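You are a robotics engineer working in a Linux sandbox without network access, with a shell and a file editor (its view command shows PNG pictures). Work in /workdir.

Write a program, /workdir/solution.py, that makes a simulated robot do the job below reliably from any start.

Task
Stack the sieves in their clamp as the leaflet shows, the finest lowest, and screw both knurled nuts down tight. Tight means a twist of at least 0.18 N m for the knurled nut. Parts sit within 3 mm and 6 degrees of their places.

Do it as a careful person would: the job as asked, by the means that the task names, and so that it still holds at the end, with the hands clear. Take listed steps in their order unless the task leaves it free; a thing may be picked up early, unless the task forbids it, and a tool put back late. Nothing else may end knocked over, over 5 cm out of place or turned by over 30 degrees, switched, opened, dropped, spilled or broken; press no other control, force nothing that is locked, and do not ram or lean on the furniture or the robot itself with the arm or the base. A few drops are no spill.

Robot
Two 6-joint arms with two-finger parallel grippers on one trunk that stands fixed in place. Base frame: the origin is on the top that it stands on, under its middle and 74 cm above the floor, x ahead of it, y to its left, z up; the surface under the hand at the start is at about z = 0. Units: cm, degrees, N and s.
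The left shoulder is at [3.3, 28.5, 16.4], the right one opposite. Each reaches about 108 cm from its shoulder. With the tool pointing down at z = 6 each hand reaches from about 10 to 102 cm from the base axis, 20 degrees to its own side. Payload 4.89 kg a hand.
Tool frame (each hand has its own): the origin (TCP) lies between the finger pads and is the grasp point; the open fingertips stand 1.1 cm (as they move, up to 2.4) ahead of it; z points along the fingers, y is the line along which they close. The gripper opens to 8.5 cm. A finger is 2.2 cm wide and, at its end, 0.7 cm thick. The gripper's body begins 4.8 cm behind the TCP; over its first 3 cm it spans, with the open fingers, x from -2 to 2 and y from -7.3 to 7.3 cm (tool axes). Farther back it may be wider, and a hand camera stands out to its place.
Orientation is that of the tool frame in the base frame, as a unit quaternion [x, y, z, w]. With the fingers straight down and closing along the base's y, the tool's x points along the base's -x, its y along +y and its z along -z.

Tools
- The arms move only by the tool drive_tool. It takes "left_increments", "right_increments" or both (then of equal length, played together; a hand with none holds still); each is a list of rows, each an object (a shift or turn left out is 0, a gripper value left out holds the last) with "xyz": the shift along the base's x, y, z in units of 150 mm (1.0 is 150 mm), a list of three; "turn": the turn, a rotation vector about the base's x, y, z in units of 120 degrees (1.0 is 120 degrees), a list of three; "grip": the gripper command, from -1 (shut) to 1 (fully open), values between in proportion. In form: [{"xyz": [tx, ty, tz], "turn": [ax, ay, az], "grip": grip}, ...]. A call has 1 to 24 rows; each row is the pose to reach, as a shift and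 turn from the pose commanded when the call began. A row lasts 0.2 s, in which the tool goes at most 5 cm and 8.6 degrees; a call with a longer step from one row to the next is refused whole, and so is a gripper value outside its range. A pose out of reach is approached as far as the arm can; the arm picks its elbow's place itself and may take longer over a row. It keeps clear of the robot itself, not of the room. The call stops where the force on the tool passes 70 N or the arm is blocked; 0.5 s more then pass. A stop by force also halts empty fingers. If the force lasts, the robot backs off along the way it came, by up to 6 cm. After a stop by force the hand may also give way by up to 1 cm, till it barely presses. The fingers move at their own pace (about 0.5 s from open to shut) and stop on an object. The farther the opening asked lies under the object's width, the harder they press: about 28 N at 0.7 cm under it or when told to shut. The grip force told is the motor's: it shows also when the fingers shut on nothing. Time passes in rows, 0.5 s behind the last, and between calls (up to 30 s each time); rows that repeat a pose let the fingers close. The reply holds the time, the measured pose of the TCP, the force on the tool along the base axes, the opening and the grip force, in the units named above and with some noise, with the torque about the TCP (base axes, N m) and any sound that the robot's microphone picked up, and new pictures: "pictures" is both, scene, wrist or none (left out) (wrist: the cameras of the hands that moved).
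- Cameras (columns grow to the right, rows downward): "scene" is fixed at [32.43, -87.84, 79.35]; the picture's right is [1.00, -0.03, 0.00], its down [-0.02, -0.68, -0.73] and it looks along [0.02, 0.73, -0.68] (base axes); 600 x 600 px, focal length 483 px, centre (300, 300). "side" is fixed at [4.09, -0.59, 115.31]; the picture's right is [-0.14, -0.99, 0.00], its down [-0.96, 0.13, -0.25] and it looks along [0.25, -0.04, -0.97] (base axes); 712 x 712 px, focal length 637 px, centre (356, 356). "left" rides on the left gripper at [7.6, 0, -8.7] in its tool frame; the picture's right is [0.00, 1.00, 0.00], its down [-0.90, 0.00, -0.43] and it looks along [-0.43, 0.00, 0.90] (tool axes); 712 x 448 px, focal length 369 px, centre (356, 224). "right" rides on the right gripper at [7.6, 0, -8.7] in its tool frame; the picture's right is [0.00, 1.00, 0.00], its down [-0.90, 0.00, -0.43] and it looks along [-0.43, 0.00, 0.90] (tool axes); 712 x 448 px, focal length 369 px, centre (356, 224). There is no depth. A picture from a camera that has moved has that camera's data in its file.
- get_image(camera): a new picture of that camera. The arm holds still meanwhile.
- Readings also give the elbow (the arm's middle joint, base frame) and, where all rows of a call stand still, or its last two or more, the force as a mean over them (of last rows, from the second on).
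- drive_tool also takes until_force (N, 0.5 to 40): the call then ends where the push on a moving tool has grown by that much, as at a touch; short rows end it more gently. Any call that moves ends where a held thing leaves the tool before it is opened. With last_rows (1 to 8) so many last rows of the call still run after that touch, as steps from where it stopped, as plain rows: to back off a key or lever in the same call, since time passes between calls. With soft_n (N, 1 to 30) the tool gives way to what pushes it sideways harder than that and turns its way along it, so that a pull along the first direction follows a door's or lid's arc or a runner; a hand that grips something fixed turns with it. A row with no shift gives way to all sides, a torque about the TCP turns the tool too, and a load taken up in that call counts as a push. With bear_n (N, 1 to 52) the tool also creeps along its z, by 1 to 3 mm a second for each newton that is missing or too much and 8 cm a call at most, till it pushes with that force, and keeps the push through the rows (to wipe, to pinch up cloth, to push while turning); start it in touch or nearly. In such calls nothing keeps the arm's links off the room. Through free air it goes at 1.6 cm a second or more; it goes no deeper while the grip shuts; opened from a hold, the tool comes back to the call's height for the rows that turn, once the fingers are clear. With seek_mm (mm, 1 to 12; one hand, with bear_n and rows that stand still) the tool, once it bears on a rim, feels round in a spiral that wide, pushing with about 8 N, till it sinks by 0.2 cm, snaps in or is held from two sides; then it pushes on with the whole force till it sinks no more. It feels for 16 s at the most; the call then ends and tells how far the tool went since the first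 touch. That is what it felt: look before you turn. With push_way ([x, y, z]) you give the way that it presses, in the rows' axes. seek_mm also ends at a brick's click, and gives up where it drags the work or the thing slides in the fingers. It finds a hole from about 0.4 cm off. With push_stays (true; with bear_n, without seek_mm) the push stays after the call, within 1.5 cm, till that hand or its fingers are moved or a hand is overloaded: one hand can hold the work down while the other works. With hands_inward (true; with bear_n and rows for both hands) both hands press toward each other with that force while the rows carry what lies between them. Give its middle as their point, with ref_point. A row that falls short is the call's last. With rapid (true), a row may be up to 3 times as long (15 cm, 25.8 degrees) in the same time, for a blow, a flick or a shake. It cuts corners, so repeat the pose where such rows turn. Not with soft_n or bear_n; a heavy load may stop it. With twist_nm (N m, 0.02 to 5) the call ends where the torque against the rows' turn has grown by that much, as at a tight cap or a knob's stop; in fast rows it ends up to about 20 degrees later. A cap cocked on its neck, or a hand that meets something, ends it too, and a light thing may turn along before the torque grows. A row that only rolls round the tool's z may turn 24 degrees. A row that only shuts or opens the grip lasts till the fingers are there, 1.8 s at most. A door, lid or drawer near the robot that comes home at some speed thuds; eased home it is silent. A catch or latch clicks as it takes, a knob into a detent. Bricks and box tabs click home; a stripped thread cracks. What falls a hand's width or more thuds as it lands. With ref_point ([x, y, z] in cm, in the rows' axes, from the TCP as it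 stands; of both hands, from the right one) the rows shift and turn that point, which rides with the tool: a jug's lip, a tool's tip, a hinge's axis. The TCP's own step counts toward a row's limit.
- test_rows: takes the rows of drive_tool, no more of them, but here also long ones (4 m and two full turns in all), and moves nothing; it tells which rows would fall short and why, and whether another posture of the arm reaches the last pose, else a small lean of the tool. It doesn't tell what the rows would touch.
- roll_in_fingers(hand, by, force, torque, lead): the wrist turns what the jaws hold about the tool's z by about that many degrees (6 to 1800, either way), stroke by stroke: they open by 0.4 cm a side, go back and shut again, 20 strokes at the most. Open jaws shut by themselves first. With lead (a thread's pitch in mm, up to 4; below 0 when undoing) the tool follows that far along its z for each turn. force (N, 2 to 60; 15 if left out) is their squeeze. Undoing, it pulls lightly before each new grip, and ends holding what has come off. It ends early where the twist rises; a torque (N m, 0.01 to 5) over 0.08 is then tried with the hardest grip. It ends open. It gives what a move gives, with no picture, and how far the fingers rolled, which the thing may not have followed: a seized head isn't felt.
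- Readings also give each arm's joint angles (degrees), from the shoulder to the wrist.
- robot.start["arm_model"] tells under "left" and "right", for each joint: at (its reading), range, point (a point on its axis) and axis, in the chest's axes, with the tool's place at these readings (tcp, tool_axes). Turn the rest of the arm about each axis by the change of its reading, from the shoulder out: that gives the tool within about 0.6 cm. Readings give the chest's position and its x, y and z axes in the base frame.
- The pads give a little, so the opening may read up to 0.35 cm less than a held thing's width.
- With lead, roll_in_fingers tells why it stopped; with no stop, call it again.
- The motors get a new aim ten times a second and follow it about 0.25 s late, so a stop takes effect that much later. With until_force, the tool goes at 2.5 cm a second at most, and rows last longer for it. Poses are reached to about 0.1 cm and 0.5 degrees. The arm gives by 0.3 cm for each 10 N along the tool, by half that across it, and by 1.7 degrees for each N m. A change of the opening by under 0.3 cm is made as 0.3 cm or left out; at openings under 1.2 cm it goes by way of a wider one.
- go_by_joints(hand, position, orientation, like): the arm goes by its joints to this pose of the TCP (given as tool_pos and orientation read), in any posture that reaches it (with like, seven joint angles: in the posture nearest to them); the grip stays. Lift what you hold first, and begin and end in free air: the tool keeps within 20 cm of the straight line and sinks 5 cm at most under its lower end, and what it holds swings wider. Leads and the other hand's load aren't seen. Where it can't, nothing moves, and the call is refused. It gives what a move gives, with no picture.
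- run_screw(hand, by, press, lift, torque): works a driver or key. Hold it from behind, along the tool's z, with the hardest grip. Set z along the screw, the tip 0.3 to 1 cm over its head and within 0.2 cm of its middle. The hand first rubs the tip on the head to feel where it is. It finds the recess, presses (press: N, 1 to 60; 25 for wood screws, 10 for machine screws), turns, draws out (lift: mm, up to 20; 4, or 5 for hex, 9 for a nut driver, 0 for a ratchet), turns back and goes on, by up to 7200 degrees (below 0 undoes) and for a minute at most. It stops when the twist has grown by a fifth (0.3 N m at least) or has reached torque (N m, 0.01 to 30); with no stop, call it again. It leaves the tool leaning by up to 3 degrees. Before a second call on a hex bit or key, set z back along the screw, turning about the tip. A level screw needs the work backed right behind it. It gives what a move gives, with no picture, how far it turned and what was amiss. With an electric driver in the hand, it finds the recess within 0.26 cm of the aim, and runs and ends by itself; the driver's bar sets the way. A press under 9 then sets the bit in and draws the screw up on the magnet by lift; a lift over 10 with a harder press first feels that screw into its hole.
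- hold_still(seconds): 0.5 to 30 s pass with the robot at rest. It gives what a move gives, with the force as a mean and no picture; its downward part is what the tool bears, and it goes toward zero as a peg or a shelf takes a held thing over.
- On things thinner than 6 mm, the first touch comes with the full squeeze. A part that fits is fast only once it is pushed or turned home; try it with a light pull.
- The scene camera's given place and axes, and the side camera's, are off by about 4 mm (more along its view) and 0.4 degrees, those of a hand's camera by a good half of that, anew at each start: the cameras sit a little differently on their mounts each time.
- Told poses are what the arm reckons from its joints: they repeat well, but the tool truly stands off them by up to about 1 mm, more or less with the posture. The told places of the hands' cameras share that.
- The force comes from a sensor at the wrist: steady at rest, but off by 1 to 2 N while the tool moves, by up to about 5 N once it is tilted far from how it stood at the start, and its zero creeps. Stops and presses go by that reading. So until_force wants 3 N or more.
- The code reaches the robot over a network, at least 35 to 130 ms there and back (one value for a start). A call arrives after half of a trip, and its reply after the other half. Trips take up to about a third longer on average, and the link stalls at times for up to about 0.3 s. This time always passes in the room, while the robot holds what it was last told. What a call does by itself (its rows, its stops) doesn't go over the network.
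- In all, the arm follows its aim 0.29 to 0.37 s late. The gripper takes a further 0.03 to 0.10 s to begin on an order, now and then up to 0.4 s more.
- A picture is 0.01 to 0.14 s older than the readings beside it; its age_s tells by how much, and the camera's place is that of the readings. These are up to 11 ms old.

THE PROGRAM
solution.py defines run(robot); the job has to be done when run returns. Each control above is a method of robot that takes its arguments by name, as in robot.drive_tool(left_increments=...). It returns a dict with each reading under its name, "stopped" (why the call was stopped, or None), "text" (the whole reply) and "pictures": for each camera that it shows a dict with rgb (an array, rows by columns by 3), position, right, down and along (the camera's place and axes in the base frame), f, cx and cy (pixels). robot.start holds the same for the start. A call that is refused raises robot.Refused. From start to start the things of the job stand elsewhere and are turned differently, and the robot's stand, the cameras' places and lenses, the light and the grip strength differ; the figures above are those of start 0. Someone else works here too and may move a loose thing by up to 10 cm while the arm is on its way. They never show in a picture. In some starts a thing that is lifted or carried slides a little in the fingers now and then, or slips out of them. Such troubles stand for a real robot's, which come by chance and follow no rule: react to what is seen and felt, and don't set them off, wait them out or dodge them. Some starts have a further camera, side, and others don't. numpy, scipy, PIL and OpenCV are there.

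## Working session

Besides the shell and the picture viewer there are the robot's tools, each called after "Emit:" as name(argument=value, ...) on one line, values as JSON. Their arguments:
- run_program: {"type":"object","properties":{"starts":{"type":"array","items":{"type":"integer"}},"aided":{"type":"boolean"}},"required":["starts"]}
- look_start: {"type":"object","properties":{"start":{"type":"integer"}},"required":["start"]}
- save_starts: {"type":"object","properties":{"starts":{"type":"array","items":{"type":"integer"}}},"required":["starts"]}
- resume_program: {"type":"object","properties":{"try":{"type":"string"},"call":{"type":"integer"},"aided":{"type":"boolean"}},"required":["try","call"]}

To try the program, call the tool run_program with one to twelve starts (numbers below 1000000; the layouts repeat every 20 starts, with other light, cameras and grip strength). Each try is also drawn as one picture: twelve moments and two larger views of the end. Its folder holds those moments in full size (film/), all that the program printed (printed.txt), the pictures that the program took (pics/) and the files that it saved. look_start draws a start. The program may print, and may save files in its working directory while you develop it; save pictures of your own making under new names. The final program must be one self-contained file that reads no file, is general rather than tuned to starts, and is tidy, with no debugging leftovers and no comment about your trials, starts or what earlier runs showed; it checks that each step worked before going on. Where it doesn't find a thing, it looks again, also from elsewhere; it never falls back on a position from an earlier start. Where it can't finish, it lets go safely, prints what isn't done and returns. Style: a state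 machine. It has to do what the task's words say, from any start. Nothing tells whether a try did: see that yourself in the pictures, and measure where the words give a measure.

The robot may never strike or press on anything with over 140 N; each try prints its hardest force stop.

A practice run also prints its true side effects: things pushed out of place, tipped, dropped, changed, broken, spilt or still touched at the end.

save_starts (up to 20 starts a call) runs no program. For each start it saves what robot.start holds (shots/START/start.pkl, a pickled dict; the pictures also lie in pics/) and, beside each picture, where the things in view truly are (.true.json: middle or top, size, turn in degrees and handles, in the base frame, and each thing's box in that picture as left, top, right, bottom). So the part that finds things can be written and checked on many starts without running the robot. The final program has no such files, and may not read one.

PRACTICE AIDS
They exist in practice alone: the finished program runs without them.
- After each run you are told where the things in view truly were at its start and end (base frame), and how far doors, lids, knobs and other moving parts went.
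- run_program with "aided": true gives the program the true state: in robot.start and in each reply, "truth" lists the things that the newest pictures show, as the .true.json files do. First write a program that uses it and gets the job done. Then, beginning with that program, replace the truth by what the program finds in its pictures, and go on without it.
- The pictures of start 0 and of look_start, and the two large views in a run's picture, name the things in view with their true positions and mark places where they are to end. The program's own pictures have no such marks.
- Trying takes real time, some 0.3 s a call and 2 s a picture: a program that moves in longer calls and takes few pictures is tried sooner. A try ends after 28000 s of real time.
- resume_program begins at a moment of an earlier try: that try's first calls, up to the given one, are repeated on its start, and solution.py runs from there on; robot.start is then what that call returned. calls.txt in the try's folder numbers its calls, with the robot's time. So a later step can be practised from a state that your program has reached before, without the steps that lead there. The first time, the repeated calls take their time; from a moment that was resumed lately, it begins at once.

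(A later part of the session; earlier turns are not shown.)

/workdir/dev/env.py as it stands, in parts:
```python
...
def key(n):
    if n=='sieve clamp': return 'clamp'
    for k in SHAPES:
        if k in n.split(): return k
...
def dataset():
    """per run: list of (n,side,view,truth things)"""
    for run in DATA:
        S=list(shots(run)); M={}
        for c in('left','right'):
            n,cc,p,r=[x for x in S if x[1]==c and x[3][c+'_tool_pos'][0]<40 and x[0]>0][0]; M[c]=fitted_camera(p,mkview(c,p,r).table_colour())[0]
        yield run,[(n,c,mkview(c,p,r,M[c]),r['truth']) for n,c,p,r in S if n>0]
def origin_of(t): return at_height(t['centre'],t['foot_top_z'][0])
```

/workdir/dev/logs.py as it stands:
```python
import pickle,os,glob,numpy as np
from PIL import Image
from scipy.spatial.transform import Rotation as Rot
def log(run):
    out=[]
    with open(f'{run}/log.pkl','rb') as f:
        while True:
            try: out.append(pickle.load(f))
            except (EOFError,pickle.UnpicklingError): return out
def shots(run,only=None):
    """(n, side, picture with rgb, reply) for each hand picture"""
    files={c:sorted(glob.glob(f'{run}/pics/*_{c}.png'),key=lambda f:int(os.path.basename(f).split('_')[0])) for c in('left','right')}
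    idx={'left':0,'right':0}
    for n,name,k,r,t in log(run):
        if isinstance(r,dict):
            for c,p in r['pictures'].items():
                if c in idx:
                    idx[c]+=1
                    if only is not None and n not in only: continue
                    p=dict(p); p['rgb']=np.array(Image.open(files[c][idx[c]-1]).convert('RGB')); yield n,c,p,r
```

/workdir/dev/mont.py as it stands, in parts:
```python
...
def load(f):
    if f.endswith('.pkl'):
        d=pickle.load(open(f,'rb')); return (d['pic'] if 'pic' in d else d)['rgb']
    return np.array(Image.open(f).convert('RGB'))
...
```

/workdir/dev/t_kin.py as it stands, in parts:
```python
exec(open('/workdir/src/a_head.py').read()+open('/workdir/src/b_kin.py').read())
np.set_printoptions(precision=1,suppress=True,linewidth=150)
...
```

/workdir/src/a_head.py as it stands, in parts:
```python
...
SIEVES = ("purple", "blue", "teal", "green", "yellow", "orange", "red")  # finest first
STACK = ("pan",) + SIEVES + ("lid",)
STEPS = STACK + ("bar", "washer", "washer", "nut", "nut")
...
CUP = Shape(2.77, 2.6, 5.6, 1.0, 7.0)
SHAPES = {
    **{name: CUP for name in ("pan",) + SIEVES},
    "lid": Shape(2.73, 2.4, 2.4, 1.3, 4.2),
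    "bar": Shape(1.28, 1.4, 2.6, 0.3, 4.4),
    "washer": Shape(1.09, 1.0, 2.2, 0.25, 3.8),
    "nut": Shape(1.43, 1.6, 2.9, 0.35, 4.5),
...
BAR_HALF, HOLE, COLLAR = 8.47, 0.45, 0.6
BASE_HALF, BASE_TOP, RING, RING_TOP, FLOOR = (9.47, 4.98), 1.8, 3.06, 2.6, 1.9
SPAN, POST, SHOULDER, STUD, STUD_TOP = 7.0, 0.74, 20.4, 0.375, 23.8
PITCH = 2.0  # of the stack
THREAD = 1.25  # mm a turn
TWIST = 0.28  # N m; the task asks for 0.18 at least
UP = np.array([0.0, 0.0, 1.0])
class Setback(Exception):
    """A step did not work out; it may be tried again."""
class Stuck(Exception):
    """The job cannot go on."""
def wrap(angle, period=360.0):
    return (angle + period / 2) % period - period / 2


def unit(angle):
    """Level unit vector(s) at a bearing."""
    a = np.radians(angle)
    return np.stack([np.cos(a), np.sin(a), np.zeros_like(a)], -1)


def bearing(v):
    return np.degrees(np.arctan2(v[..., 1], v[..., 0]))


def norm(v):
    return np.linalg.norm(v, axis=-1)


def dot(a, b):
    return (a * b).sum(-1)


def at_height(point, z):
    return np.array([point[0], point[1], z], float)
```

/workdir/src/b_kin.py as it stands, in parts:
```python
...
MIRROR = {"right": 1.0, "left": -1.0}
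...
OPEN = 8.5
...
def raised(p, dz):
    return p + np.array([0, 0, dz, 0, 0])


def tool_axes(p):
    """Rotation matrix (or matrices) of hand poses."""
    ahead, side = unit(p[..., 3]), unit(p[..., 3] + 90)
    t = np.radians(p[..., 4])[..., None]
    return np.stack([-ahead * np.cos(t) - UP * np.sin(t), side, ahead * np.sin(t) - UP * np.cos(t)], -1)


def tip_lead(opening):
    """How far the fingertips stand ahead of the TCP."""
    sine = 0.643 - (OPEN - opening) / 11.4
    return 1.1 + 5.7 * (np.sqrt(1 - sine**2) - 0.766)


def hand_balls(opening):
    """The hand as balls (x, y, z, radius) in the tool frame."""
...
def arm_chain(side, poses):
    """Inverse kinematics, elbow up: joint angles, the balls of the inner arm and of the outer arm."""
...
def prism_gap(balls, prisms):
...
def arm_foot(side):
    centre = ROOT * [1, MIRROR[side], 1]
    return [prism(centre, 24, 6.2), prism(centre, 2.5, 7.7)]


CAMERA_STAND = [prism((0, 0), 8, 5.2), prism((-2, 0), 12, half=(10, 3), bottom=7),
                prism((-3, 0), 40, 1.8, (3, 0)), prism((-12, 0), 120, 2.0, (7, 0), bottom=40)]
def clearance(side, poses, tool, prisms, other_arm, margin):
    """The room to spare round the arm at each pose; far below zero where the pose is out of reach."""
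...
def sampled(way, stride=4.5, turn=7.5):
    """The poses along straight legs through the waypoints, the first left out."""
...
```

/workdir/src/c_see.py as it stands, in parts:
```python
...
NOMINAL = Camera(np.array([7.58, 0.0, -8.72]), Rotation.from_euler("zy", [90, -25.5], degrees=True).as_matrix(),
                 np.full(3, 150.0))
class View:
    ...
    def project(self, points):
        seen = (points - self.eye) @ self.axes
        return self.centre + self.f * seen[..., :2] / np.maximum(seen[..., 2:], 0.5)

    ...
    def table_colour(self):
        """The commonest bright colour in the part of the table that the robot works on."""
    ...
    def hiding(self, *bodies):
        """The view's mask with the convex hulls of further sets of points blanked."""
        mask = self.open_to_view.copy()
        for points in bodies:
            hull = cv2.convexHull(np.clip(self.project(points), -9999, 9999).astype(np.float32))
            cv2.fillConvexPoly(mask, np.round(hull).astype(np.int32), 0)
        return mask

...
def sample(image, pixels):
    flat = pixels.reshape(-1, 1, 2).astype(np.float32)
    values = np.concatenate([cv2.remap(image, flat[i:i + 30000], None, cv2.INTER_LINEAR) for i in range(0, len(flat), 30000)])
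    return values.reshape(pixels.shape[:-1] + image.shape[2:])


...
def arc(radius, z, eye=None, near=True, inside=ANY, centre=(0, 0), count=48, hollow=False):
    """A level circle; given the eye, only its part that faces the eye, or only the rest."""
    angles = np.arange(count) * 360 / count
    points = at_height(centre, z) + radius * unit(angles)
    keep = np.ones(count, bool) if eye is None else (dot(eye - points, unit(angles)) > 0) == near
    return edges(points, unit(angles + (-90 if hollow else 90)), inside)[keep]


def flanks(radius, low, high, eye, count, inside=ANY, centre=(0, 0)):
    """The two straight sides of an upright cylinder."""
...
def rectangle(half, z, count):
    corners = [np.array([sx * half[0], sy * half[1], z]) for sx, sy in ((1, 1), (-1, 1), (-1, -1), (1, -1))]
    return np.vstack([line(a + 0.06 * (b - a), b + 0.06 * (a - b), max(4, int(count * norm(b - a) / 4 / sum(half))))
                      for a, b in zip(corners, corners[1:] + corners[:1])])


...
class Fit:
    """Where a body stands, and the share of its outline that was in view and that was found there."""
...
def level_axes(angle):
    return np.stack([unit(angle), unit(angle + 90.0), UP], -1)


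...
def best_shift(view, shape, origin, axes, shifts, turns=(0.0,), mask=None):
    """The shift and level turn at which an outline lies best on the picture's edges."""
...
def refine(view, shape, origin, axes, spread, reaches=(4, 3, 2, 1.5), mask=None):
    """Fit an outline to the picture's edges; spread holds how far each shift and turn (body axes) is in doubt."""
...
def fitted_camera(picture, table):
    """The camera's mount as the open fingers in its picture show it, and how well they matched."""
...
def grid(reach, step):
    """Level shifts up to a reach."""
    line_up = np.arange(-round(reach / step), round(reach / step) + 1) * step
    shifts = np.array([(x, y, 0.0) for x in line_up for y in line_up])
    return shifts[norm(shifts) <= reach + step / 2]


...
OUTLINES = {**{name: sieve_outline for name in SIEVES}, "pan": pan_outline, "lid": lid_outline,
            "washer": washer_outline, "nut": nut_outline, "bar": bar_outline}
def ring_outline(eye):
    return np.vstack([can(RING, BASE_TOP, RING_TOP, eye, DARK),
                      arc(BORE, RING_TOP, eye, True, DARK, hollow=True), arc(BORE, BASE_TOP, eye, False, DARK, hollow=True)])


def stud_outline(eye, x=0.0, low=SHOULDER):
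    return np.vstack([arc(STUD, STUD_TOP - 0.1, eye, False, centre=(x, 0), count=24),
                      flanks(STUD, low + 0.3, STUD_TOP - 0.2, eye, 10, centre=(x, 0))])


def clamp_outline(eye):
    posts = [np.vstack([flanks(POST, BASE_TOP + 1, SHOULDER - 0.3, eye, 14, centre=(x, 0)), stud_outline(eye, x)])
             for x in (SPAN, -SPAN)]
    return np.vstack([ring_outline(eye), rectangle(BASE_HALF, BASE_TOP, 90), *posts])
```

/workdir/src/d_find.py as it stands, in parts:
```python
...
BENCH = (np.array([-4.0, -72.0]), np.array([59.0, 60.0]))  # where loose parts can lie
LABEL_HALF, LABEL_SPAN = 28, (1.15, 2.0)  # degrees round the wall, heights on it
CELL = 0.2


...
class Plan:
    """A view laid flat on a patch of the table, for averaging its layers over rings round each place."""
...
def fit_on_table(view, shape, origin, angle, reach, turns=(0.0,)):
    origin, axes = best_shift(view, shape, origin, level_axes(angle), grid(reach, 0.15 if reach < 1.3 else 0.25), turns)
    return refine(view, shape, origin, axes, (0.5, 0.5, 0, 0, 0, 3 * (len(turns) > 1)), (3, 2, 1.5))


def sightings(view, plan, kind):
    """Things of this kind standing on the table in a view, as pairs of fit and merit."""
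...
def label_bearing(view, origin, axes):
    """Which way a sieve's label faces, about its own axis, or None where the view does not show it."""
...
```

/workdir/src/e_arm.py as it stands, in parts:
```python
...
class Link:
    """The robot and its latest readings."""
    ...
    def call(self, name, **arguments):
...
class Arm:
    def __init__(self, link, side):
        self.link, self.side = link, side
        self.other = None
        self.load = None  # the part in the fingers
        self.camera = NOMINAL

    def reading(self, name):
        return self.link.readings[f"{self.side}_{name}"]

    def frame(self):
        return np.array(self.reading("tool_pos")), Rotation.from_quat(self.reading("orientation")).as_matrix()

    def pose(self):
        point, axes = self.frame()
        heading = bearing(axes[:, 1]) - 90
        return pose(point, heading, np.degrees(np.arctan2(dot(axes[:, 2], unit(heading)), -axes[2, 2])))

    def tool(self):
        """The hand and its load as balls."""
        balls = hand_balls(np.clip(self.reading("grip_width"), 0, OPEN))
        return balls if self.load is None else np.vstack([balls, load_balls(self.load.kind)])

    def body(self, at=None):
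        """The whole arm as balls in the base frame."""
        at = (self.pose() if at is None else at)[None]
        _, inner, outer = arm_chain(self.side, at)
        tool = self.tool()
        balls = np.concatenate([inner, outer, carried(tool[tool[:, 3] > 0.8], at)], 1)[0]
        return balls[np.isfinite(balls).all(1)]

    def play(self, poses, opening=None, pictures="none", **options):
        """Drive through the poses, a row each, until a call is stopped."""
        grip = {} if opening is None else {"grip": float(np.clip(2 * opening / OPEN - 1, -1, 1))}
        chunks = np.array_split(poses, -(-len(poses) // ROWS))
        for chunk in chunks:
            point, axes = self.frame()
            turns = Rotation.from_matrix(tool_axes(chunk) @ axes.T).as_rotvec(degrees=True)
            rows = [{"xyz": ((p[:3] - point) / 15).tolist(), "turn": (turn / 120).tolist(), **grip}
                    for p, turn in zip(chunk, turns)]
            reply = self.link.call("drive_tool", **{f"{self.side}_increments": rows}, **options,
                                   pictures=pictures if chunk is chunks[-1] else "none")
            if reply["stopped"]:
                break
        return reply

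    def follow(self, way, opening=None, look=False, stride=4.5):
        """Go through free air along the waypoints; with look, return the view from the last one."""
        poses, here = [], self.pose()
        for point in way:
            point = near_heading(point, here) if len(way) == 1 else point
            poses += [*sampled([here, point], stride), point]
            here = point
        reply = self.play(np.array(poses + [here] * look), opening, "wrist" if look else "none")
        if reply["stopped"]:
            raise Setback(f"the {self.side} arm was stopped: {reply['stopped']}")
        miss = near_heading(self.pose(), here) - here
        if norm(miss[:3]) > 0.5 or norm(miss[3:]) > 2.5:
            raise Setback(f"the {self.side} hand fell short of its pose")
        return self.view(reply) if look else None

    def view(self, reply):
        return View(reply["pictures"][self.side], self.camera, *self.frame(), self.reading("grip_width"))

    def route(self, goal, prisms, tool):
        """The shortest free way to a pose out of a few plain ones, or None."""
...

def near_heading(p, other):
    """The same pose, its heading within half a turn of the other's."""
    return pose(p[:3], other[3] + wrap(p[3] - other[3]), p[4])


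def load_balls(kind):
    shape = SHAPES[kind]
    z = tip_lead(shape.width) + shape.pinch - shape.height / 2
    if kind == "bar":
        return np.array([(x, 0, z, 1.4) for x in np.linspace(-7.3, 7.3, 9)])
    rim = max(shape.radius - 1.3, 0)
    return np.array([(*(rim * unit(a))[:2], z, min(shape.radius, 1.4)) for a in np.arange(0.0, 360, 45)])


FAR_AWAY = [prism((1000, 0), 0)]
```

View /workdir/pics/m.png

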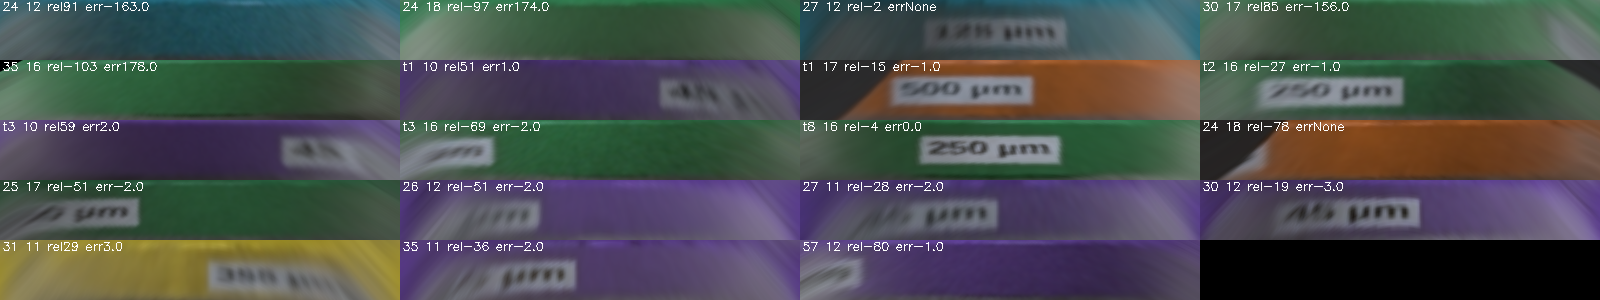

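```bash
cd /workdir; python3 - <<'EOF'
s=open('src/c_see.py').read()
a=s.index('def stud_outline')
s=s[:a]+'''def stud_outline(eye, x=0.0, low=SHOULDER):
    return np.vstack([arc(STUD, STUD_TOP - 0.1, eye, False, centre=(x, 0), count=24),
                      flanks(STUD, low + 0.3, STUD_TOP - 0.2, eye, 10, centre=(x, 0))])


def clamp_outline(eye, stack_top=0.0, barred=False):
    """The clamp without what the stack and the bar hide of it."""
    parts = [ring_outline(eye), rectangle(BASE_HALF, BASE_TOP, 90)]
    for x in (SPAN, -SPAN):
        parts += [flanks(POST, BASE_TOP + 1, SHOULDER - 0.3, eye, 14, centre=(x, 0))] + [stud_outline(eye, x)] * (not barred)
    outline, bar = np.vstack(parts), SHAPES["bar"]
    screens = FAR_AWAY + [prism((0, 0), stack_top, CUP.radius, bottom=RING_TOP)] * (stack_top > RING_TOP)
    screens += [prism((0, 0), SHOULDER + bar.height, half=(BAR_HALF, bar.radius), bottom=SHOULDER)] * barred
    sight = np.linspace(outline[:, :3], eye, 60, axis=1)[:, 1:]
    outline = outline[prism_gap(np.pad(sight, ((0, 0), (0, 0), (0, 1))), screens) > 0.05]
    return np.vstack([outline] + [rectangle((BAR_HALF, bar.radius), SHOULDER + bar.height, 70)] * barred)


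'''
open('src/c_see.py','w').write(s)
s=open('src/b_kin.py').read()
s=s.replace("CAMERA_STAND = [","FAR_AWAY = [prism((1000, 0), 0)]\nCAMERA_STAND = [")
open('src/b_kin.py','w').write(s)
s=open('src/d_find.py').read()
s+='''def leaflet_prisms(views):
    """The leaflet, a sloping sheet behind the parts, as a flight of steps."""
    x, y = np.meshgrid(np.arange(34, 74, 0.5), np.arange(-70, 60, 0.5), indexing="ij")
    places, votes, shown = np.dstack([x, y, np.full_like(x, 0.5)]), 0, 0
    for view in views:
        pixels = view.project(places)
        mask = sample(view.open_to_view, pixels)
        votes = votes + mask * np.clip(norm(sample(cv2.blur(view.tint, (3, 3)), pixels)) / 0.008 - 2.4, -1, 1)
        shown = shown + mask
    paper = (votes / (shown + 0.3)).astype(np.float32)
    near = np.dstack(np.meshgrid(np.arange(-16, 16.1, 0.5), np.arange(-28, 28.1, 0.5), [0], indexing="ij"))
    best = (-np.inf, None, None)
    for angle in np.arange(-24.0, 25, 1.5):
        deep, wide = dot(near, unit(angle)), abs(dot(near, unit(angle + 90)))
        pattern = np.where((deep > 0) & (wide < LEAFLET_HALF), 1, -1) * (abs(deep) < 4) * (wide < LEAFLET_HALF + 4)
        score = cv2.filter2D(paper, -1, pattern.astype(np.float32), borderType=cv2.BORDER_CONSTANT)
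        if score.max() > best[0]:
            best = (score.max(), places[np.unravel_index(score.argmax(), score.shape)], angle)
    _, foot, angle = best
    steps = (0, 1.2, 2.4, 4, 6, 9, 12, 15.3)
    return [prism(foot + unit(angle) * (a + LEAFLET_DEPTH) / 2, 0.8 + 1.73 * b, 0, ((LEAFLET_DEPTH - a) / 2, LEAFLET_HALF + 0.7), angle)
            for a, b in zip(steps, steps[1:])]


'''
s=s.replace("CELL = 0.2\n","LEAFLET_HALF, LEAFLET_DEPTH = 21.0, 19.3\nCELL = 0.2\n")
open('src/d_find.py','w').write(s)
s=open('src/e_arm.py').read()
a=s.index('def load_balls')
s=s[:a]
s=s.replace("return balls if self.load is None else np.vstack([balls, load_balls(self.load.kind)])","return balls if self.load is None else np.vstack([balls, self.load.balls()])")
s=s.replace("self.load = None  # the part in the fingers","self.load = None")
s=s.replace('''    def view(self, reply):''','''    def feel(self, way, stride, force=4.0, look=False):
        """Creep along the waypoints till the hand touches something: whether it did, and the view."""
        here = self.pose()
        poses = sampled([here] + [near_heading(p, here) for p in way], stride, 3.0)
        reply = self.play(np.vstack([poses] + [poses[-1]] * 2 * look), pictures="wrist" if look else "none", until_force=force)
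        return bool(reply["stopped"]), self.view(reply) if look and not reply["stopped"] else None

    def grip(self, opening, look=False):
        rows = [{"grip": grip_value(opening)}] * 2
        reply = self.link.call("drive_tool", **{f"{self.side}_increments": rows}, pictures="wrist" if look else "none")
        return self.view(reply) if look else None

    def seek(self, force, reach_mm):
        """Bear down and feel round for a hole."""
        self.link.call("drive_tool", **{f"{self.side}_increments": [{"xyz": [0, 0, 0]}] * 2},
                       bear_n=force, seek_mm=reach_mm, pictures="none")

    def holds(self):
        return self.load is not None and abs(self.reading("grip_width") - SHAPES[self.load.part.kind].width + 0.08) < 0.4

    def view(self, reply):''')
s=s.replace('''{"grip": float(np.clip(2 * opening / OPEN - 1, -1, 1))}''','''{"grip": grip_value(opening)}''')
s=s.replace('''def near_heading(p, other):''','''def grip_value(opening):
    return float(np.clip(2 * opening / OPEN - 1, -1, 1))


def near_heading(p, other):''')
s=s.replace('''        poses, here = [], self.pose()
        for point in way:
            point = near_heading(point, here) if len(way) == 1 else point
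''','''        poses, here = [], self.pose()
        for point in way:
            point = near_heading(point, here) if abs(point[3] - here[3]) > 350 or len(way) == 1 else point
''')
open('src/e_arm.py','w').write(s)
EOF
cat > src/f_scene.py <<'EOF'
# ---------------------------------------------------------------- what is known of the table

SEATS = {**{kind: FLOOR + PITCH * i for i, kind in enumerate(STACK)},  # heights of the undersides
         "bar": SHOULDER, "washer": SHOULDER + 1.4, "nut": SHOULDER + 2.4}
NUT_START = 23.6  # where a nut meets the thread
CLOSE = 32.0  # from nearer than this a label can be read


@dataclass(eq=False)
class Part:
    kind: str
    origin: np.ndarray  # the middle of its underside
    angle: float = None  # the bearing of a sieve's label or of the bar's length
    merit: float = 0.0
    blank: list = field(default_factory=list)  # the sides from which a sieve showed no label
    set_aside: int = 0

    def prism(self):
        shape = SHAPES[self.kind]
        if self.kind == "bar":
            return prism(self.origin, shape.height, half=(BAR_HALF, shape.radius), angle=self.angle)
        return prism(self.origin, shape.height, shape.radius)

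    def likely_angle(self):
        """The known angle; for a label not yet seen, the unseen side that is most towards the robot."""
        if self.angle is not None:
            return self.angle
        sides = 180 + np.array([0.0, 40, -40, 80, -80, 120, -120, 180])
        return next((a for a in sides if all(abs(wrap(a - seen)) > 60 for seen in self.blank)), sides[0])

    def covers(self, point):
        return prism_gap(np.array([[*at_height(point, 0.3), 0]]), [self.prism()]) < 0.6


@dataclass
class Hold:
    """How a part sits in the fingers: its origin and axes in the tool frame, its angle from its own x."""
    part: Part
    offset: np.ndarray
    axes: np.ndarray
    angle: float = None
    found: float = 0.0

    @property
    def tilt(self):
        return np.degrees(np.arctan2(self.axes[2, 0], -self.axes[2, 2]))

    def hand_pose(self, origin, heading):
        """The pose that has the part standing level at this place."""
        hand = pose(origin, heading, self.tilt)
        hand[:3] -= tool_axes(hand) @ self.offset
        return hand

    def balls(self):
        shape = SHAPES[self.part.kind]
        if self.part.kind == "bar":
            spots = np.linspace(-7.3, 7.3, 9)[:, None] * unit(0.0)
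        else:
            spots = max(shape.radius - 1.3, 0) * unit(np.arange(0.0, 360, 45))
        size = min(shape.radius, 1.35)
        return np.column_stack([self.offset + (spots + size * UP) @ self.axes.T, np.full(len(spots), size)])

    def corners(self, view):
        """Points round the part, in the base frame."""
        shape = SHAPES[self.part.kind]
        plan = (shape.radius + 0.15) * unit(np.arange(0.0, 360, 20))
        plan[:, 0] += np.sign(plan[:, 0]) * (BAR_HALF - 0.5) * (self.part.kind == "bar")
        return view.tcp + (self.offset + np.vstack([plan, plan + shape.height * UP]) @ self.axes.T) @ view.tool.T


def things_in(view, kinds, low, high):
    """The parts of these kinds that a view shows on a patch of the table."""
    plan, robot = Plan(view, low, high), arm_foot("left") + arm_foot("right") + CAMERA_STAND[:1]
    parts = [Part(kind, fit.origin, fit.angle if kind in ("bar", "clamp") else None, merit)
             for kind in kinds for fit, merit in sightings(view, plan, kind)
             if prism_gap(np.array([[*fit.origin, 0]]), robot) > 0.8]
    return sorted(parts, key=lambda part: -part.merit)


def without_rivals(parts):
    """Of parts that claim the same place, the likeliest."""
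    kept = []
    for part in sorted(parts, key=lambda part: -part.merit):
        if not any(other.covers(part.origin) or part.covers(other.origin) for other in kept):
            kept.append(part)
    return kept


class Scene:
    def __init__(self):
        self.clamp = None
        self.leaflet = [prism((66, 0), 27, half=(14, 45))]
        self.loose = []
        self.placed = []  # pairs of kind and place along the clamp
        self.mirages = []  # where a close look did not bear out a far one

    def to_do(self):
        return STEPS[len(self.placed):]

    def missing(self):
        """The kinds of which fewer are known than are needed."""
        known = [part.kind for part in self.loose]
        return [kind for kind in dict.fromkeys(self.to_do()) if known.count(kind) < self.to_do().count(kind)]

    def free_places(self, kind):
        places = (SPAN, -SPAN) if kind in ("washer", "nut") else (0.0,)
        return [x for x in places if (kind, x) not in self.placed]

    def seat(self, kind, x, z=None):
        return self.clamp.origin + self.clamp.axes @ [x, 0, SEATS[kind] if z is None else z]

    def front(self):
        """The bearing of the clamp's long side that faces the robot."""
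        return 180 + wrap(self.clamp.angle - 90, 180)

    def stack_top(self):
        stacked = [kind for kind, _ in self.placed if kind in STACK]
        return SEATS[stacked[-1]] + SHAPES[stacked[-1]].height if stacked else 0.0

    def barred(self):
        return len(self.placed) > len(STACK)

    # obstacles

    def fixtures(self, arm):
        return CAMERA_STAND + arm_foot(arm.other.side) + self.leaflet

    def posts(self):
        return [prism(self.seat("bar", x), top, radius) for x in (SPAN, -SPAN)
                for top, radius in ((SHOULDER, POST), (STUD_TOP, STUD))]

    def on_table(self, without=None):
        centre, angle = self.clamp.origin, self.clamp.angle
        prisms = [prism(centre, BASE_TOP, half=BASE_HALF, angle=angle), prism(centre, max(self.stack_top(), RING_TOP), RING)]
        prisms += [prism(centre, STUD_TOP + 0.7, 1.5, (SPAN, 0), angle, SHOULDER)] * self.barred()
        return prisms + self.posts() + [part.prism() for part in self.loose if part is not without]

    def for_travel(self, arm):
        """Loose parts may have been moved, so all the table counts as taken up to their height."""
        prisms = self.fixtures(arm) + [prism((30, -5), CUP.height, half=(40, 70))]
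        if self.clamp is not None:
            prisms += [prism(self.clamp.origin, STUD_TOP + 0.7, 1.5 if self.barred() else POST, (SPAN, 0), self.clamp.angle),
                       prism(self.clamp.origin, self.stack_top(), CUP.radius)]
        return prisms

    # learning from views

    def believable(self, part):
        on_leaflet = prism_gap(np.array([[*part.origin, 0]]), self.leaflet[:1]) < 0
        in_stack = self.placed and norm((part.origin - self.clamp.origin)[:2]) < RING
        mirage = part.merit < 0.65 and any(norm(part.origin - spot) < 1.5 for spot in self.mirages)
        return not (on_leaflet or in_stack or mirage)

    def take_stock(self, sighted):
        """Rebuild the list of loose parts from what several far views showed."""
        merged = []
        for part in sorted(filter(self.believable, sighted), key=lambda part: -part.merit):
            same = next((p for p in merged if p.kind == part.kind and norm(p.origin - part.origin) < 1.5), None)
            if same is None:
                merged.append(Part(part.kind, part.origin, part.angle, part.merit))
            else:
                same.merit += part.merit / 2
        clamp = max((p for p in merged if p.kind == "clamp"), key=lambda p: p.merit, default=None)
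        if clamp is not None:
            self.clamp = Fit(clamp.origin, level_axes(wrap(clamp.angle + 90, 180) - 90))
        self.loose = []
        for part in without_rivals([p for p in merged if p.kind != "clamp"]):
            if part.kind in self.missing():
                self.loose.append(part)

    def update(self, view, centre, reach):
        """Correct the loose parts round a place from a view; returns those that it shows."""
        low, high = np.maximum(centre[:2] - reach, BENCH[0]), np.minimum(centre[:2] + reach, BENCH[1])
        news = without_rivals(filter(self.believable, things_in(view, dict.fromkeys(self.to_do()), low, high)))
        pairs = [(norm(new.origin - old.origin), new, old) for new in news for old in self.loose if new.kind == old.kind]
        seen = []
        for gap, new, old in sorted(pairs, key=lambda pair: pair[0]):
            if old not in seen and new in news and (gap < 1.5 or (new.merit > 0.45 and gap < 16)):
                if gap > 1.0:
                    old.angle, old.blank = None, []
                old.origin, old.angle = new.origin, new.angle if new.kind == "bar" else old.angle
                seen.append(old)
                news.remove(new)
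        for new in news:
            if new.merit > 0.5 and new.kind in self.missing():
                self.loose.append(new)
                seen.append(new)
        for part in seen:
            if part.kind in SIEVES and norm(view.eye - part.origin) < CLOSE:
                label = label_bearing(view, part.origin, np.eye(3))
                part.angle = part.angle if label is None else label
                part.blank += [bearing(view.eye - part.origin)] * (label is None)
        return seen

    def refit_clamp(self, view, load=None):
        """Measure the clamp afresh; returns how far it stood from where it was thought to be."""
        def outline(eye):
            return clamp_outline(eye, self.stack_top(), self.barred())

        mask = view.hiding(load.corners(view)) if load else None
        level = level_axes(self.clamp.angle)
        before = self.seat("bar", 0)
        for reach, step, turns in ((0.6, 0.15, (-1.5, 0, 1.5)), (11.0, 0.3, np.arange(-21.0, 22, 3))):
            origin, axes = best_shift(view, outline, at_height(before, 0), level, grid(reach, step), turns, mask)
            fit = refine(view, outline, origin, axes, (0.5, 0.5, 0, 0.2, 0.2, 3), (5, 3, 2, 1.5), mask)
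            if fit.found > 0.55 and fit.in_view > 0.15:
                self.clamp = fit
                return norm(self.seat("bar", 0) - before)
        raise Setback("the clamp does not show where it should")

    def stud(self, view, x, load):
        """The tip of a stud, measured on the stud itself."""
        low = SEATS["nut"] if ("washer", x) in self.placed else SEATS["washer"]
        guess = at_height(self.seat("bar", x, STUD_TOP), 0)
        fit = refine(view, lambda eye: stud_outline(eye, 0, low), guess, np.eye(3), (0.08, 0.08, 0, 0, 0, 0),
                     (3, 2, 1.5), view.hiding(load.corners(view)))
        return fit.origin if fit.found > 0.6 and fit.in_view > 0.5 else guess


EOF
cat > src/g_plan.py <<'EOF'
# ---------------------------------------------------------------- choosing a move

HOVER = 5.0  # over the grasp
ENTRY = 26.6  # a part's underside as it passes over the studs
GRASP_MARGIN = 0.35
TILTS = (0, 15, -15, 25, -25, 35, -35, 45, -45)
COMPASS = np.arange(0.0, 360, 5)


def parked(arm):
    return pose((46, -55 * MIRROR[arm.side], 37), 0)


@dataclass
class Move:
    """One arm takes a part, to a place in the clamp or, without one, to a better spot on the table."""
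    arm: Arm
    part: Part
    pick: np.ndarray
    place: float = None
    heading: float = None
    cost: float = 0.0


def pick_poses(part, headings, tilt):
    shape, lean = SHAPES[part.kind], np.sin(np.radians(tilt))
    tips = part.origin + 0.9 * lean * unit(headings) + (shape.pinch + 0.85 * abs(lean)) * UP
    poses = np.column_stack([tips, headings, np.full(len(headings), float(tilt))])
    poses[:, :3] -= tip_lead(shape.width) * tool_axes(poses)[..., 2]
    return poses


def hold_from(part, pick):
    tool, angle = tool_axes(pick), part.angle
    return Hold(part, (part.origin - pick[:3]) @ tool, tool.T @ level_axes(pick[3]), None if angle is None else angle - pick[3])


class Planner:
    def __init__(self, scene, arms):
        self.scene, self.arms = scene, arms

    def room(self, arm, poses, tool, prisms, margin=GRASP_MARGIN):
        return clearance(arm.side, poses, tool, prisms, arm.other.body(parked(arm.other)), margin)

    def table_cost(self, arm, part, poses, hold):
        """The cost of going down to each pose on the table and up again; infinite where there is no room."""
        scene, hand = self.scene, hand_balls(SHAPES[part.kind].opening)
        prisms = scene.fixtures(arm) + scene.on_table(part)
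        room = np.minimum(self.room(arm, poses, hand, prisms), self.room(arm, raised(poses, 2.5), hand, prisms))
        above = self.room(arm, raised(poses, HOVER), hand, scene.for_travel(arm), 0.3)
        return np.where(np.minimum(room, above) > 0, 1.5 - np.minimum(room, 1.5), np.inf) + self.roll_cost(arm, poses)

    def clamp_cost(self, arm, hold, x, headings):
        """The cost of setting a held part in its place with each heading."""
        scene, kind = self.scene, hold.part.kind
        poses = np.array([hold.hand_pose(scene.seat(kind, x), heading) for heading in headings])
        prisms = scene.fixtures(arm) + (scene.posts() if kind in STACK else [])
        room = np.minimum.reduce([self.room(arm, raised(poses, dz), hand_balls(SHAPES[kind].opening), prisms)
                                  for dz in np.linspace(0, ENTRY - SEATS[kind], 3)])
        cost = np.where(room > 0, 2 * (1.3 - np.minimum(room, 1.3)), np.inf)
        return cost + self.roll_cost(arm, poses) * (8 if kind == "nut" else 1)

    @staticmethod
    def roll_cost(arm, poses):
        return np.nan_to_num(arm_chain(arm.side, poses)[0][:, 5] / 180) ** 2

    def pick_cost(self, arm, part, poses):
        here = arm.pose()
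        cost = self.table_cost(arm, part, poses, None) + norm(poses[:, :2] - parked(arm)[:2]) / 40
        cost += abs(wrap(poses[:, 3] - here[3])) / (60 if norm(here[:2] - part.origin[:2]) < 4 else 400)
        if part.kind in SIEVES:
            askew = abs(wrap(poses[:, 3] + 180 - part.likely_angle()))
            cost += np.clip(askew - 50, 0, 30) / (4 if part.angle is None else 40)
        return cost

    def place_headings(self, kind):
        return self.scene.clamp.angle + (np.array([0.0, 180]) if kind == "bar" else COMPASS)

    def direct(self, arm, part, x):
        """The best way for an arm to take a part straight to a place in the clamp."""
        headings = self.place_headings(part.kind)
        if part.kind in SIEVES:
            grips = headings + part.likely_angle() - self.scene.front()
        else:
            grips = headings - headings[0] + (part.angle or 0.0)
        picks = pick_poses(part, grips, 0)
        cost = self.pick_cost(arm, part, picks)[:, None] + self.clamp_cost(arm, hold_from(part, picks[0]), x, headings)
        if part.kind in SIEVES:
            cost[~np.eye(len(cost), dtype=bool)] = np.inf
        i, j = np.unravel_index(cost.argmin(), cost.shape)
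        return Move(arm, part, picks[i], x, headings[j], cost[i, j] + norm(self.scene.seat("bar", x)[:2] - parked(arm)[:2]) / 40)

    def awkward(self, arm, part, tilt):
        """The best way for an arm to pick a part up at all."""
        picks = pick_poses(part, part.angle + np.array([0.0, 180]) if part.kind == "bar" else COMPASS, tilt)
        cost = self.table_cost(arm, part, picks, None) + abs(tilt) / 25 + norm(picks[:, :2] - parked(arm)[:2]) / 40
        here = arm.pose()
        if norm(here[:2] - part.origin[:2]) < 4:
            cost += (abs(wrap(picks[:, 3] - here[3])) + abs(tilt - here[4])) / 40
        return Move(arm, part, picks[cost.argmin()], cost=cost.min())

    def next_move(self):
        kind = self.scene.to_do()[0]
        pairs = list(itertools.product(self.arms, [part for part in self.scene.loose if part.kind == kind]))
        moves = [self.direct(arm, part, x) for arm, part in pairs for x in self.scene.free_places(kind)]
        if not any(np.isfinite(move.cost) for move in moves):
            moves = [self.awkward(arm, part, tilt) for arm, part in pairs for tilt in TILTS]
        best = min(moves, key=lambda move: move.cost)
        if not np.isfinite(best.cost):
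            raise Setback(f"the {kind} lies out of reach")
        return best

    def spot(self, arm):
        """A pose that sets the held part down in the open, turned as it is wanted in the clamp."""
        scene, hold = self.scene, arm.load
        part = hold.part
        spots = np.array([(x, y, 0.0) for x in np.arange(26, 49, 2) for y in np.arange(-48, 49, 2)])
        size = BAR_HALF if part.kind == "bar" else SHAPES[part.kind].radius
        balls = np.pad(spots + UP / 2, ((0, 0), (0, 1)), constant_values=size)[:, None]
        free = np.minimum(prism_gap(balls, scene.on_table(part) + scene.leaflet), prism_gap(balls, scene.posts()) + size - 9)
        home = (38, -22 * MIRROR[arm.side] * (part.set_aside % 2 == 0))
        order = np.argsort(norm(spots[:, :2] - home) / 8 - np.minimum(free, 3.5))
        headings = arm.pose()[3] + COMPASS
        wanted = scene.clamp.angle if part.kind == "bar" else scene.front()
        for origin in spots[order][free[order] > 0.8][:12]:
            poses = np.array([hold.hand_pose(origin, heading) for heading in headings])
            cost = self.table_cost(arm, part, poses, hold)
            if hold.angle is None:
                cost += abs(wrap(headings - headings[0])) / 60
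            else:
                cost += abs(wrap(headings + hold.angle - wanted, 180 if part.kind == "bar" else 360)) / 60
            if np.isfinite(cost.min()):
                return poses[cost.argmin()]
        raise Setback("no free spot is left on the table")


EOF
cat > src/h_job.py <<'EOF'
# ---------------------------------------------------------------- the job

MOST_SETBACKS, MOST_LOOKS = 8, 9  # for one step; before one grasp
OVERVIEW = (("right", 38, -40), ("left", 38, 26), ("left", 40, 4), ("right", 40, -18))
FURTHER_VIEWS = (("right", 30, -18), ("right", 32, -56), ("right", 47, -36), ("left", 30, 14), ("left", 34, 48), ("left", 47, 20))


class Job:
    """A state machine: each state is a method that returns the next one."""

    def __init__(self, robot):
        self.link = Link(robot)
        self.arms = {side: Arm(self.link, side) for side in MIRROR}
        self.arms["left"].other, self.arms["right"].other = self.arms["right"], self.arms["left"]
        self.scene = Scene()
        self.planner = Planner(self.scene, list(self.arms.values()))
        self.move = None
        self.setbacks = self.looks = 0

    def run(self):
        state = self.rise
        while state:
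            try:
                state = state()
            except Setback as why:
                print(f"setback: {why}")
                self.setbacks += 1
                if self.setbacks > MOST_SETBACKS:
                    raise Stuck(why) from None
                state = self.recover

    # moving about

    def travel(self, arm, goal, opening=None, look=False):
        tool = arm.tool() if opening is None else np.vstack([arm.tool(), hand_balls(opening)])
        way = arm.route(goal, self.scene.for_travel(arm), tool)
        if way is None:
            raise Setback(f"the {arm.side} arm has no free way")
        return arm.follow(way, opening, look)

    def park(self, arm):
        if norm(arm.pose()[:3] - parked(arm)[:3]) > 2:
            self.travel(arm, parked(arm), None if arm.load else OPEN)

    def overview(self, side, x, y):
        """A view straight down from high up; an arm's first one also shows how its camera sits."""
        arm = self.arms[side]
        if norm(arm.other.pose()[:2] - (x, y)) < 32:
            self.park(arm.other)
        view = self.travel(arm, pose((x, y, 37), 0, -25), OPEN, look=True)
        if arm.camera is NOMINAL:
            picture = self.link.readings["pictures"][side]
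            camera, matched = fitted_camera(picture, view.table_colour())
            if matched < 0.6:
                raise Setback(f"the {side} camera does not show its fingers")
            arm.camera = camera
        return arm.view(self.link.readings)

    # states: finding the parts

    def rise(self):
        for arm in self.arms.values():
            here = arm.pose()
            arm.follow([raised(here, max(37 - here[2], 0))], OPEN)
        return self.survey

    def survey(self):
        """Look the table over, from further places too while something is missing."""
        scene, views, sighted = self.scene, [], []
        kinds = list(dict.fromkeys(scene.to_do())) + ["clamp"] * (not scene.placed)
        for place in OVERVIEW + FURTHER_VIEWS:
            if len(views) >= len(OVERVIEW) and scene.clamp is not None and not scene.missing():
                break
            views.append(self.overview(*place))
            sighted += things_in(views[-1], kinds, *BENCH)
            if len(views) == len(OVERVIEW):
                scene.leaflet = leaflet_prisms(views)
            if len(views) >= len(OVERVIEW):
                scene.take_stock(sighted)
        if scene.clamp is None:
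            raise Stuck("the clamp is not standing anywhere in view")
        return self.approach

    def search(self):
        """Look round the place where the part was, from higher up."""
        arm, part = self.move.arm, self.move.part
        here = arm.pose()
        for height in (17, 30):
            view = arm.follow([raised(here, max(height - here[2], 0))], look=True)
            if part in self.scene.update(view, part.origin, 16):
                return self.approach
        self.scene.mirages.append(part.origin)
        return self.survey

    def approach(self):
        """Hover over the next part till a fresh look agrees with the plan."""
        scene = self.scene
        if scene.to_do()[0] not in [part.kind for part in scene.loose]:
            scene.loose = []
            raise Setback(f"no {scene.to_do()[0]} is in view")
        self.looks += 1
        if self.looks > MOST_LOOKS:
            raise Setback(f"the {scene.to_do()[0]} does not stay where it is seen")
        move = self.move = self.planner.next_move()
        self.park(move.arm.other)
        before = move.part.origin
        view = self.travel(move.arm, raised(move.pick, HOVER), SHAPES[move.part.kind].opening, look=True)
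        if move.part not in scene.update(view, before, 12):
            return self.search
        self.move = self.planner.next_move()
        change = near_heading(self.move.pick, move.pick) - move.pick
        same = self.move.arm is move.arm and norm(change[:3]) < 0.6 and norm(change[3:]) < 11
        unread = move.part.kind in SIEVES and move.part.angle is None and self.move.place is not None
        return self.grasp if same and not (unread and len(move.part.blank) < 5) else self.approach

    # states: taking a part

    def grasp(self):
        arm, part, pick = self.move.arm, self.move.part, self.move.pick
        shape, outline = SHAPES[part.kind], OUTLINES[part.kind]
        touched, view = arm.feel([raised(pick, HOVER - 0.5), pick], 0.5, 5.0, look=True)
        fit = None if touched else fit_on_table(view, outline, part.origin, pick[3], 0.45)
        if touched or fit.found < 0.45 or norm(fit.origin - part.origin) > 0.35:
            arm.follow([raised(arm.pose(), pick[2] + HOVER - arm.pose()[2])])
            return self.approach
        pick = pick + [*(fit.origin - part.origin), 0, 0]
        arm.follow([pick])
        part.origin = fit.origin
        view = arm.grip(shape.width - 1.0, look=True)
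        fit = refine(view, outline, part.origin, level_axes(pick[3]), (0.2, 0.2, 0, 0, 0, 0.3 * (part.kind == "bar")), (3, 2, 1.5))
        arm.load = Hold(part, (fit.origin - view.tcp) @ view.tool, view.tool.T @ fit.axes,
                        None if part.angle is None else part.angle - pick[3], fit.found)
        if not arm.holds():
            raise Setback(f"the fingers missed the {part.kind}")
        self.read_label(arm, view)
        self.scene.loose.remove(part)
        self.looks = 0
        arm.follow([raised(pick, HOVER)])
        return self.set_aside if self.move.place is None else self.carry

    def read_label(self, arm, view):
        hold = arm.load
        if hold.part.kind in SIEVES:
            label = label_bearing(view, view.tcp + view.tool @ hold.offset, view.tool @ hold.axes)
            hold.angle = hold.angle if label is None else label

    def check_hold(self, arm, view):
        """Measure the part in the fingers again; returns whether it has slid."""
        hold = arm.load
        if not arm.holds():
            raise Setback(f"the {hold.part.kind} slipped out of the fingers")
        outline, origin, axes = OUTLINES[hold.part.kind], view.tcp + view.tool @ hold.offset, view.tool @ hold.axes
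        fit = refine(view, outline, origin, axes, (0.1, 0.1, 0, 0, 0, 0), (3, 2, 1.5))
        slid = norm(fit.origin - origin) > 0.07 or fit.found < hold.found - 0.25
        if slid:
            shifts = grid(1.2, 0.1) @ np.array([axes[:, 0], axes[:, 2], axes[:, 1]])
            starts = [best_shift(view, outline, origin, axes @ Rotation.from_euler("y", pitch, degrees=True).as_matrix(), shifts)
                      for pitch in (0, -8, 8, -16, 16)]
            fit = max((refine(view, outline, *start, (0.4, 0.05, 0.4, 0, 5, 0)) for start in starts), key=lambda f: f.found)
            hold.axes, hold.found = view.tool.T @ fit.axes, fit.found
        hold.offset = (fit.origin - view.tcp) @ view.tool
        return slid

    def set_aside(self):
        """Stand the held part on a free spot, from where it can be taken squarely."""
        arm = self.move.arm
        goal = self.planner.spot(arm)
        hold, part = arm.load, arm.load.part
        origin = goal[:3] + tool_axes(goal) @ hold.offset
        self.check_hold(arm, self.travel(arm, raised(goal, HOVER), look=True))
        goal = hold.hand_pose(origin, goal[3])
        arm.follow([raised(goal, HOVER), raised(goal, 3.2)])
        arm.feel([raised(goal, -0.4)], 0.25)
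        arm.grip(SHAPES[part.kind].opening)
        arm.load = None
        part.origin, part.angle, part.blank = origin, None if hold.angle is None else hold.angle + goal[3], []
        part.set_aside += 1
        self.scene.loose.append(part)
        arm.follow([raised(goal, HOVER)])
        if part.set_aside > 5:
            raise Setback(f"the {part.kind} cannot be taken as it is needed")
        return self.approach

    # states: fitting a part

    def place_heading(self):
        """The heading that has a sieve's label facing the front."""
        hold = self.move.arm.load
        if hold.part.kind in SIEVES and hold.angle is not None:
            return self.scene.front() - hold.angle
        if hold.part.kind == "bar":
            return self.move.heading + wrap(self.scene.clamp.angle - self.move.heading, 180)
        return self.move.heading

    def over_seat(self, z):
        move = self.move
        return move.arm.load.hand_pose(self.scene.seat(move.part.kind, move.place, z), self.place_heading())

    def carry(self):
        """Bring the part over the clamp and measure both; the bar waits to one side, to leave the studs in view."""
        arm, kind = self.move.arm, self.move.part.kind
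        for _ in range(3):
            goal = self.over_seat(ENTRY)
            goal[:3] += 4.0 * unit(goal[3] + 90) * (kind == "bar")
            view = self.travel(arm, goal, look=True)
            self.check_hold(arm, view)
            if self.scene.refit_clamp(view, arm.load) < 0.7:
                cost = self.planner.clamp_cost(arm, arm.load, self.move.place, [self.place_heading()])
                if not np.isfinite(cost[0]) or abs(arm.load.tilt) > (2.5 if kind == "nut" else 12):
                    return self.set_aside
                self.view = view
                return self.lower if kind in STACK else self.thread
        raise Setback("the clamp does not stay where it is seen")

    def lower(self):
        """Go down between the posts and seat the part on the stack."""
        arm, kind = self.move.arm, self.move.part.kind
        view = arm.follow([self.over_seat(ENTRY), self.over_seat(SEATS[kind] + 2.0)], look=True)
        self.check_hold(arm, view)
        self.scene.refit_clamp(view, arm.load)
        self.settle(self.over_seat(SEATS[kind]), 1.6)
        return self.release

    def thread(self):
        """Pass the part's hole, or the bar's two, over the stud."""
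        arm, kind = self.move.arm, self.move.part.kind
        tip = self.scene.seat(kind, 0, STUD_TOP) if kind == "bar" else self.scene.stud(self.view, self.move.place, arm.load)
        low = NUT_START if kind == "nut" else SEATS[kind]
        goal = arm.load.hand_pose(at_height(tip, low), self.place_heading())
        arm.follow([raised(goal, ENTRY - low), raised(goal, STUD_TOP + 0.7 - low)])
        self.settle(goal, STUD_TOP + 0.6 - low)
        return self.screw if kind == "nut" else self.release

    def settle(self, goal, lead_in):
        """Lower the part by feel till it is home."""
        arm = self.move.arm
        arm.feel([raised(goal, lead_in), raised(goal, -0.5)], 0.2)
        if arm.holds() and arm.pose()[2] > goal[2] + 0.3:
            arm.seek(8, 4)
            arm.feel([raised(arm.pose(), goal[2] - 0.5 - arm.pose()[2])], 0.2)
        if not arm.holds():
            raise Setback(f"the {self.move.part.kind} slipped out of the fingers")
        if arm.pose()[2] > goal[2] + 0.3:
            raise Setback(f"the {self.move.part.kind} does not go home")

    def screw(self):
        arm = self.move.arm
        for _ in range(5):
            reply = self.link.call("roll_in_fingers", hand=arm.side, by=1800, lead=THREAD, torque=TWIST)
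            if reply["stopped"]:
                break
        else:
            arm.load = None
            raise Setback("the nut does not get tight")
        return self.release

    def release(self):
        """Let go, and see that the part sits in its place."""
        arm, kind, x = self.move.arm, self.move.part.kind, self.move.place
        arm.grip(SHAPES[kind].opening)
        arm.load = None
        view = arm.follow([raised(arm.pose(), 3.5)], look=True)
        seat, axes = self.scene.seat(kind, x), level_axes(self.scene.clamp.angle)
        fit = refine(view, OUTLINES[kind], *best_shift(view, OUTLINES[kind], seat, axes, grid(0.45, 0.15)), (0.3, 0.3, 0.3, 3, 3, 1))
        self.check = (fit.origin - seat, np.degrees(np.arccos(fit.axes[2, 2])), fit.found)
        self.scene.placed.append((kind, x))
        self.setbacks = 0
        here = arm.pose()
        arm.follow([raised(here, max(ENTRY + 2.6 - here[2], 0))])
        return self.approach if self.scene.to_do() else self.finish

    def recover(self):
        """Back out of whatever went wrong and take the step up again."""
        self.looks = 0
        for arm in self.arms.values():
            if arm.load and not arm.holds():
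                arm.grip(SHAPES[arm.load.part.kind].opening)
                arm.load = None
            here = arm.pose()
            arm.follow([raised(here, max(ENTRY + 3.8 - here[2], 0))])
        if any(arm.load for arm in self.arms.values()):
            return self.set_aside
        return self.survey if self.scene.clamp is None or self.scene.missing() else self.approach

    def finish(self):
        for arm in self.arms.values():
            self.park(arm)
        print("done: the sieves are stacked and both nuts are tight")


def run(robot):
    job = Job(robot)
    try:
        job.run()
    except Stuck as why:
        print(f"stopped: {why}; not done: {', '.join(job.scene.to_do())}")
EOF
cat > dev/t_surv.py <<'EOF'
exec(open('/workdir/dev/env.py').read())
for run,V in dataset():
    views=[v for n,c,v,T in V[:4]]; T={(t['name'],tuple(t['centre'])):t for x in V[:4] for t in x[3]}.values()
    sc=Scene(); t0=time.time(); sighted=sum((things_in(v,list(SHAPES)+['clamp'],*BENCH) for v in views),[]); sc.leaflet=leaflet_prisms(views); sc.take_stock(sighted)
    lf=[t for t in T if t['name']=='leaflet'][0]; p=sc.leaflet[0]
    err=[min(norm((q.origin-origin_of(t))[:2]) for t in T if key(t['name'])==q.kind) for q in sc.loose]
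    print(run[-7:],sc.missing(),'maxerr %.2f minmerit %.2f'%(max(err),min(q.merit for q in sc.loose)),'leaf',np.array(p[:2])-lf['centre'][:2],round(np.degrees(np.arctan2(p[3],p[2]))-90-lf['yaw'],1),round(time.time()-t0,1))
    class A: pass
    link=A(); link.readings=log(run)[-1][3]; arms={s:Arm(link,s) for s in MIRROR}; arms['left'].other=arms['right']; arms['right'].other=arms['left']
    pl=Planner(sc,list(arms.values())); out=[]; t0=time.time()
    for q in sc.loose:
        if q.kind in SIEVES: q.angle=[t['yaw']-90. for t in T if key(t['name'])==q.kind][0]
    for k in STEPS:
        try: m=pl.next_move()
        except Setback as e: out.append(str(e)); sc.placed.append((k,0)); continue
        out.append(f"{k[:3]}:{m.arm.side[0]}{wrap(m.pick[3]):.0f}"+(f">{wrap(m.heading):.0f}" if m.place is not None else f"/T{m.pick[4]:.0f}"))
        sc.loose.remove(m.part); sc.placed.append((k,m.place if m.place is not None else sc.free_places(k)[0]))
    print('   ',' '.join(out),round(time.time()-t0,1))
EOF
python3 dev/t_surv.py
```

```text
_start1 [] maxerr 0.27 minmerit 0.51 leaf [0.09 0.36] -0.5 4.1
    pan:l0>-52 pur:r24>18 blu:l17>18 tea:r65/T-15 gre:l-5/T-15 yel:r45>18 ora:l-28>-52 red:r39>13 lid:l-50/T-25 bar:l-84>-107 was:l0>-37 was:r0>43 nut:r0>43 nut:r0>53 4.3
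_start2 [] maxerr 0.49 minmerit 0.46 leaf [ 0.34 -0.19] 0.0 3.9
    pan:l-35>-60 pur:r-5>20 blu:l-44>-60 tea:r37>10 gre:l-17>-60 yel:r40/T-15 ora:r36>20 red:r0/T-15 lid:l-35/T-15 bar:r55>65 was:l0>-50 was:r0/T-15 nut:r0>30 nut:r0>45 4.6
_start3 [] maxerr 0.24 minmerit 0.44 leaf [-0.25  0.75] -1.5 3.8
    pan:r15>9 pur:r29>-1 blu:l-48>-71 tea:r-13>-71 gre:r38>14 yel:r25/T-15 ora:r33>-1 red:r-35/T-15 lid:l-30/T-15 bar:r84>54 was:r0>24 was:l-90>-51 nut:r0>24 nut:r25>34 4.4
_start8 ['teal'] maxerr 0.20 minmerit 0.49 leaf [0.17 1.14] -0.5 4.0Traceback (most recent call last):
  File "/workdir/dev/t_surv.py", line 14, in <module>
    try: m=pl.next_move()
           ~~~~~~~~~~~~^^
  File "/workdir/src/g_plan.py", line 108, in next_move
    best = min(moves, key=lambda move: move.cost)
ValueError: min() iterable argument is empty
```

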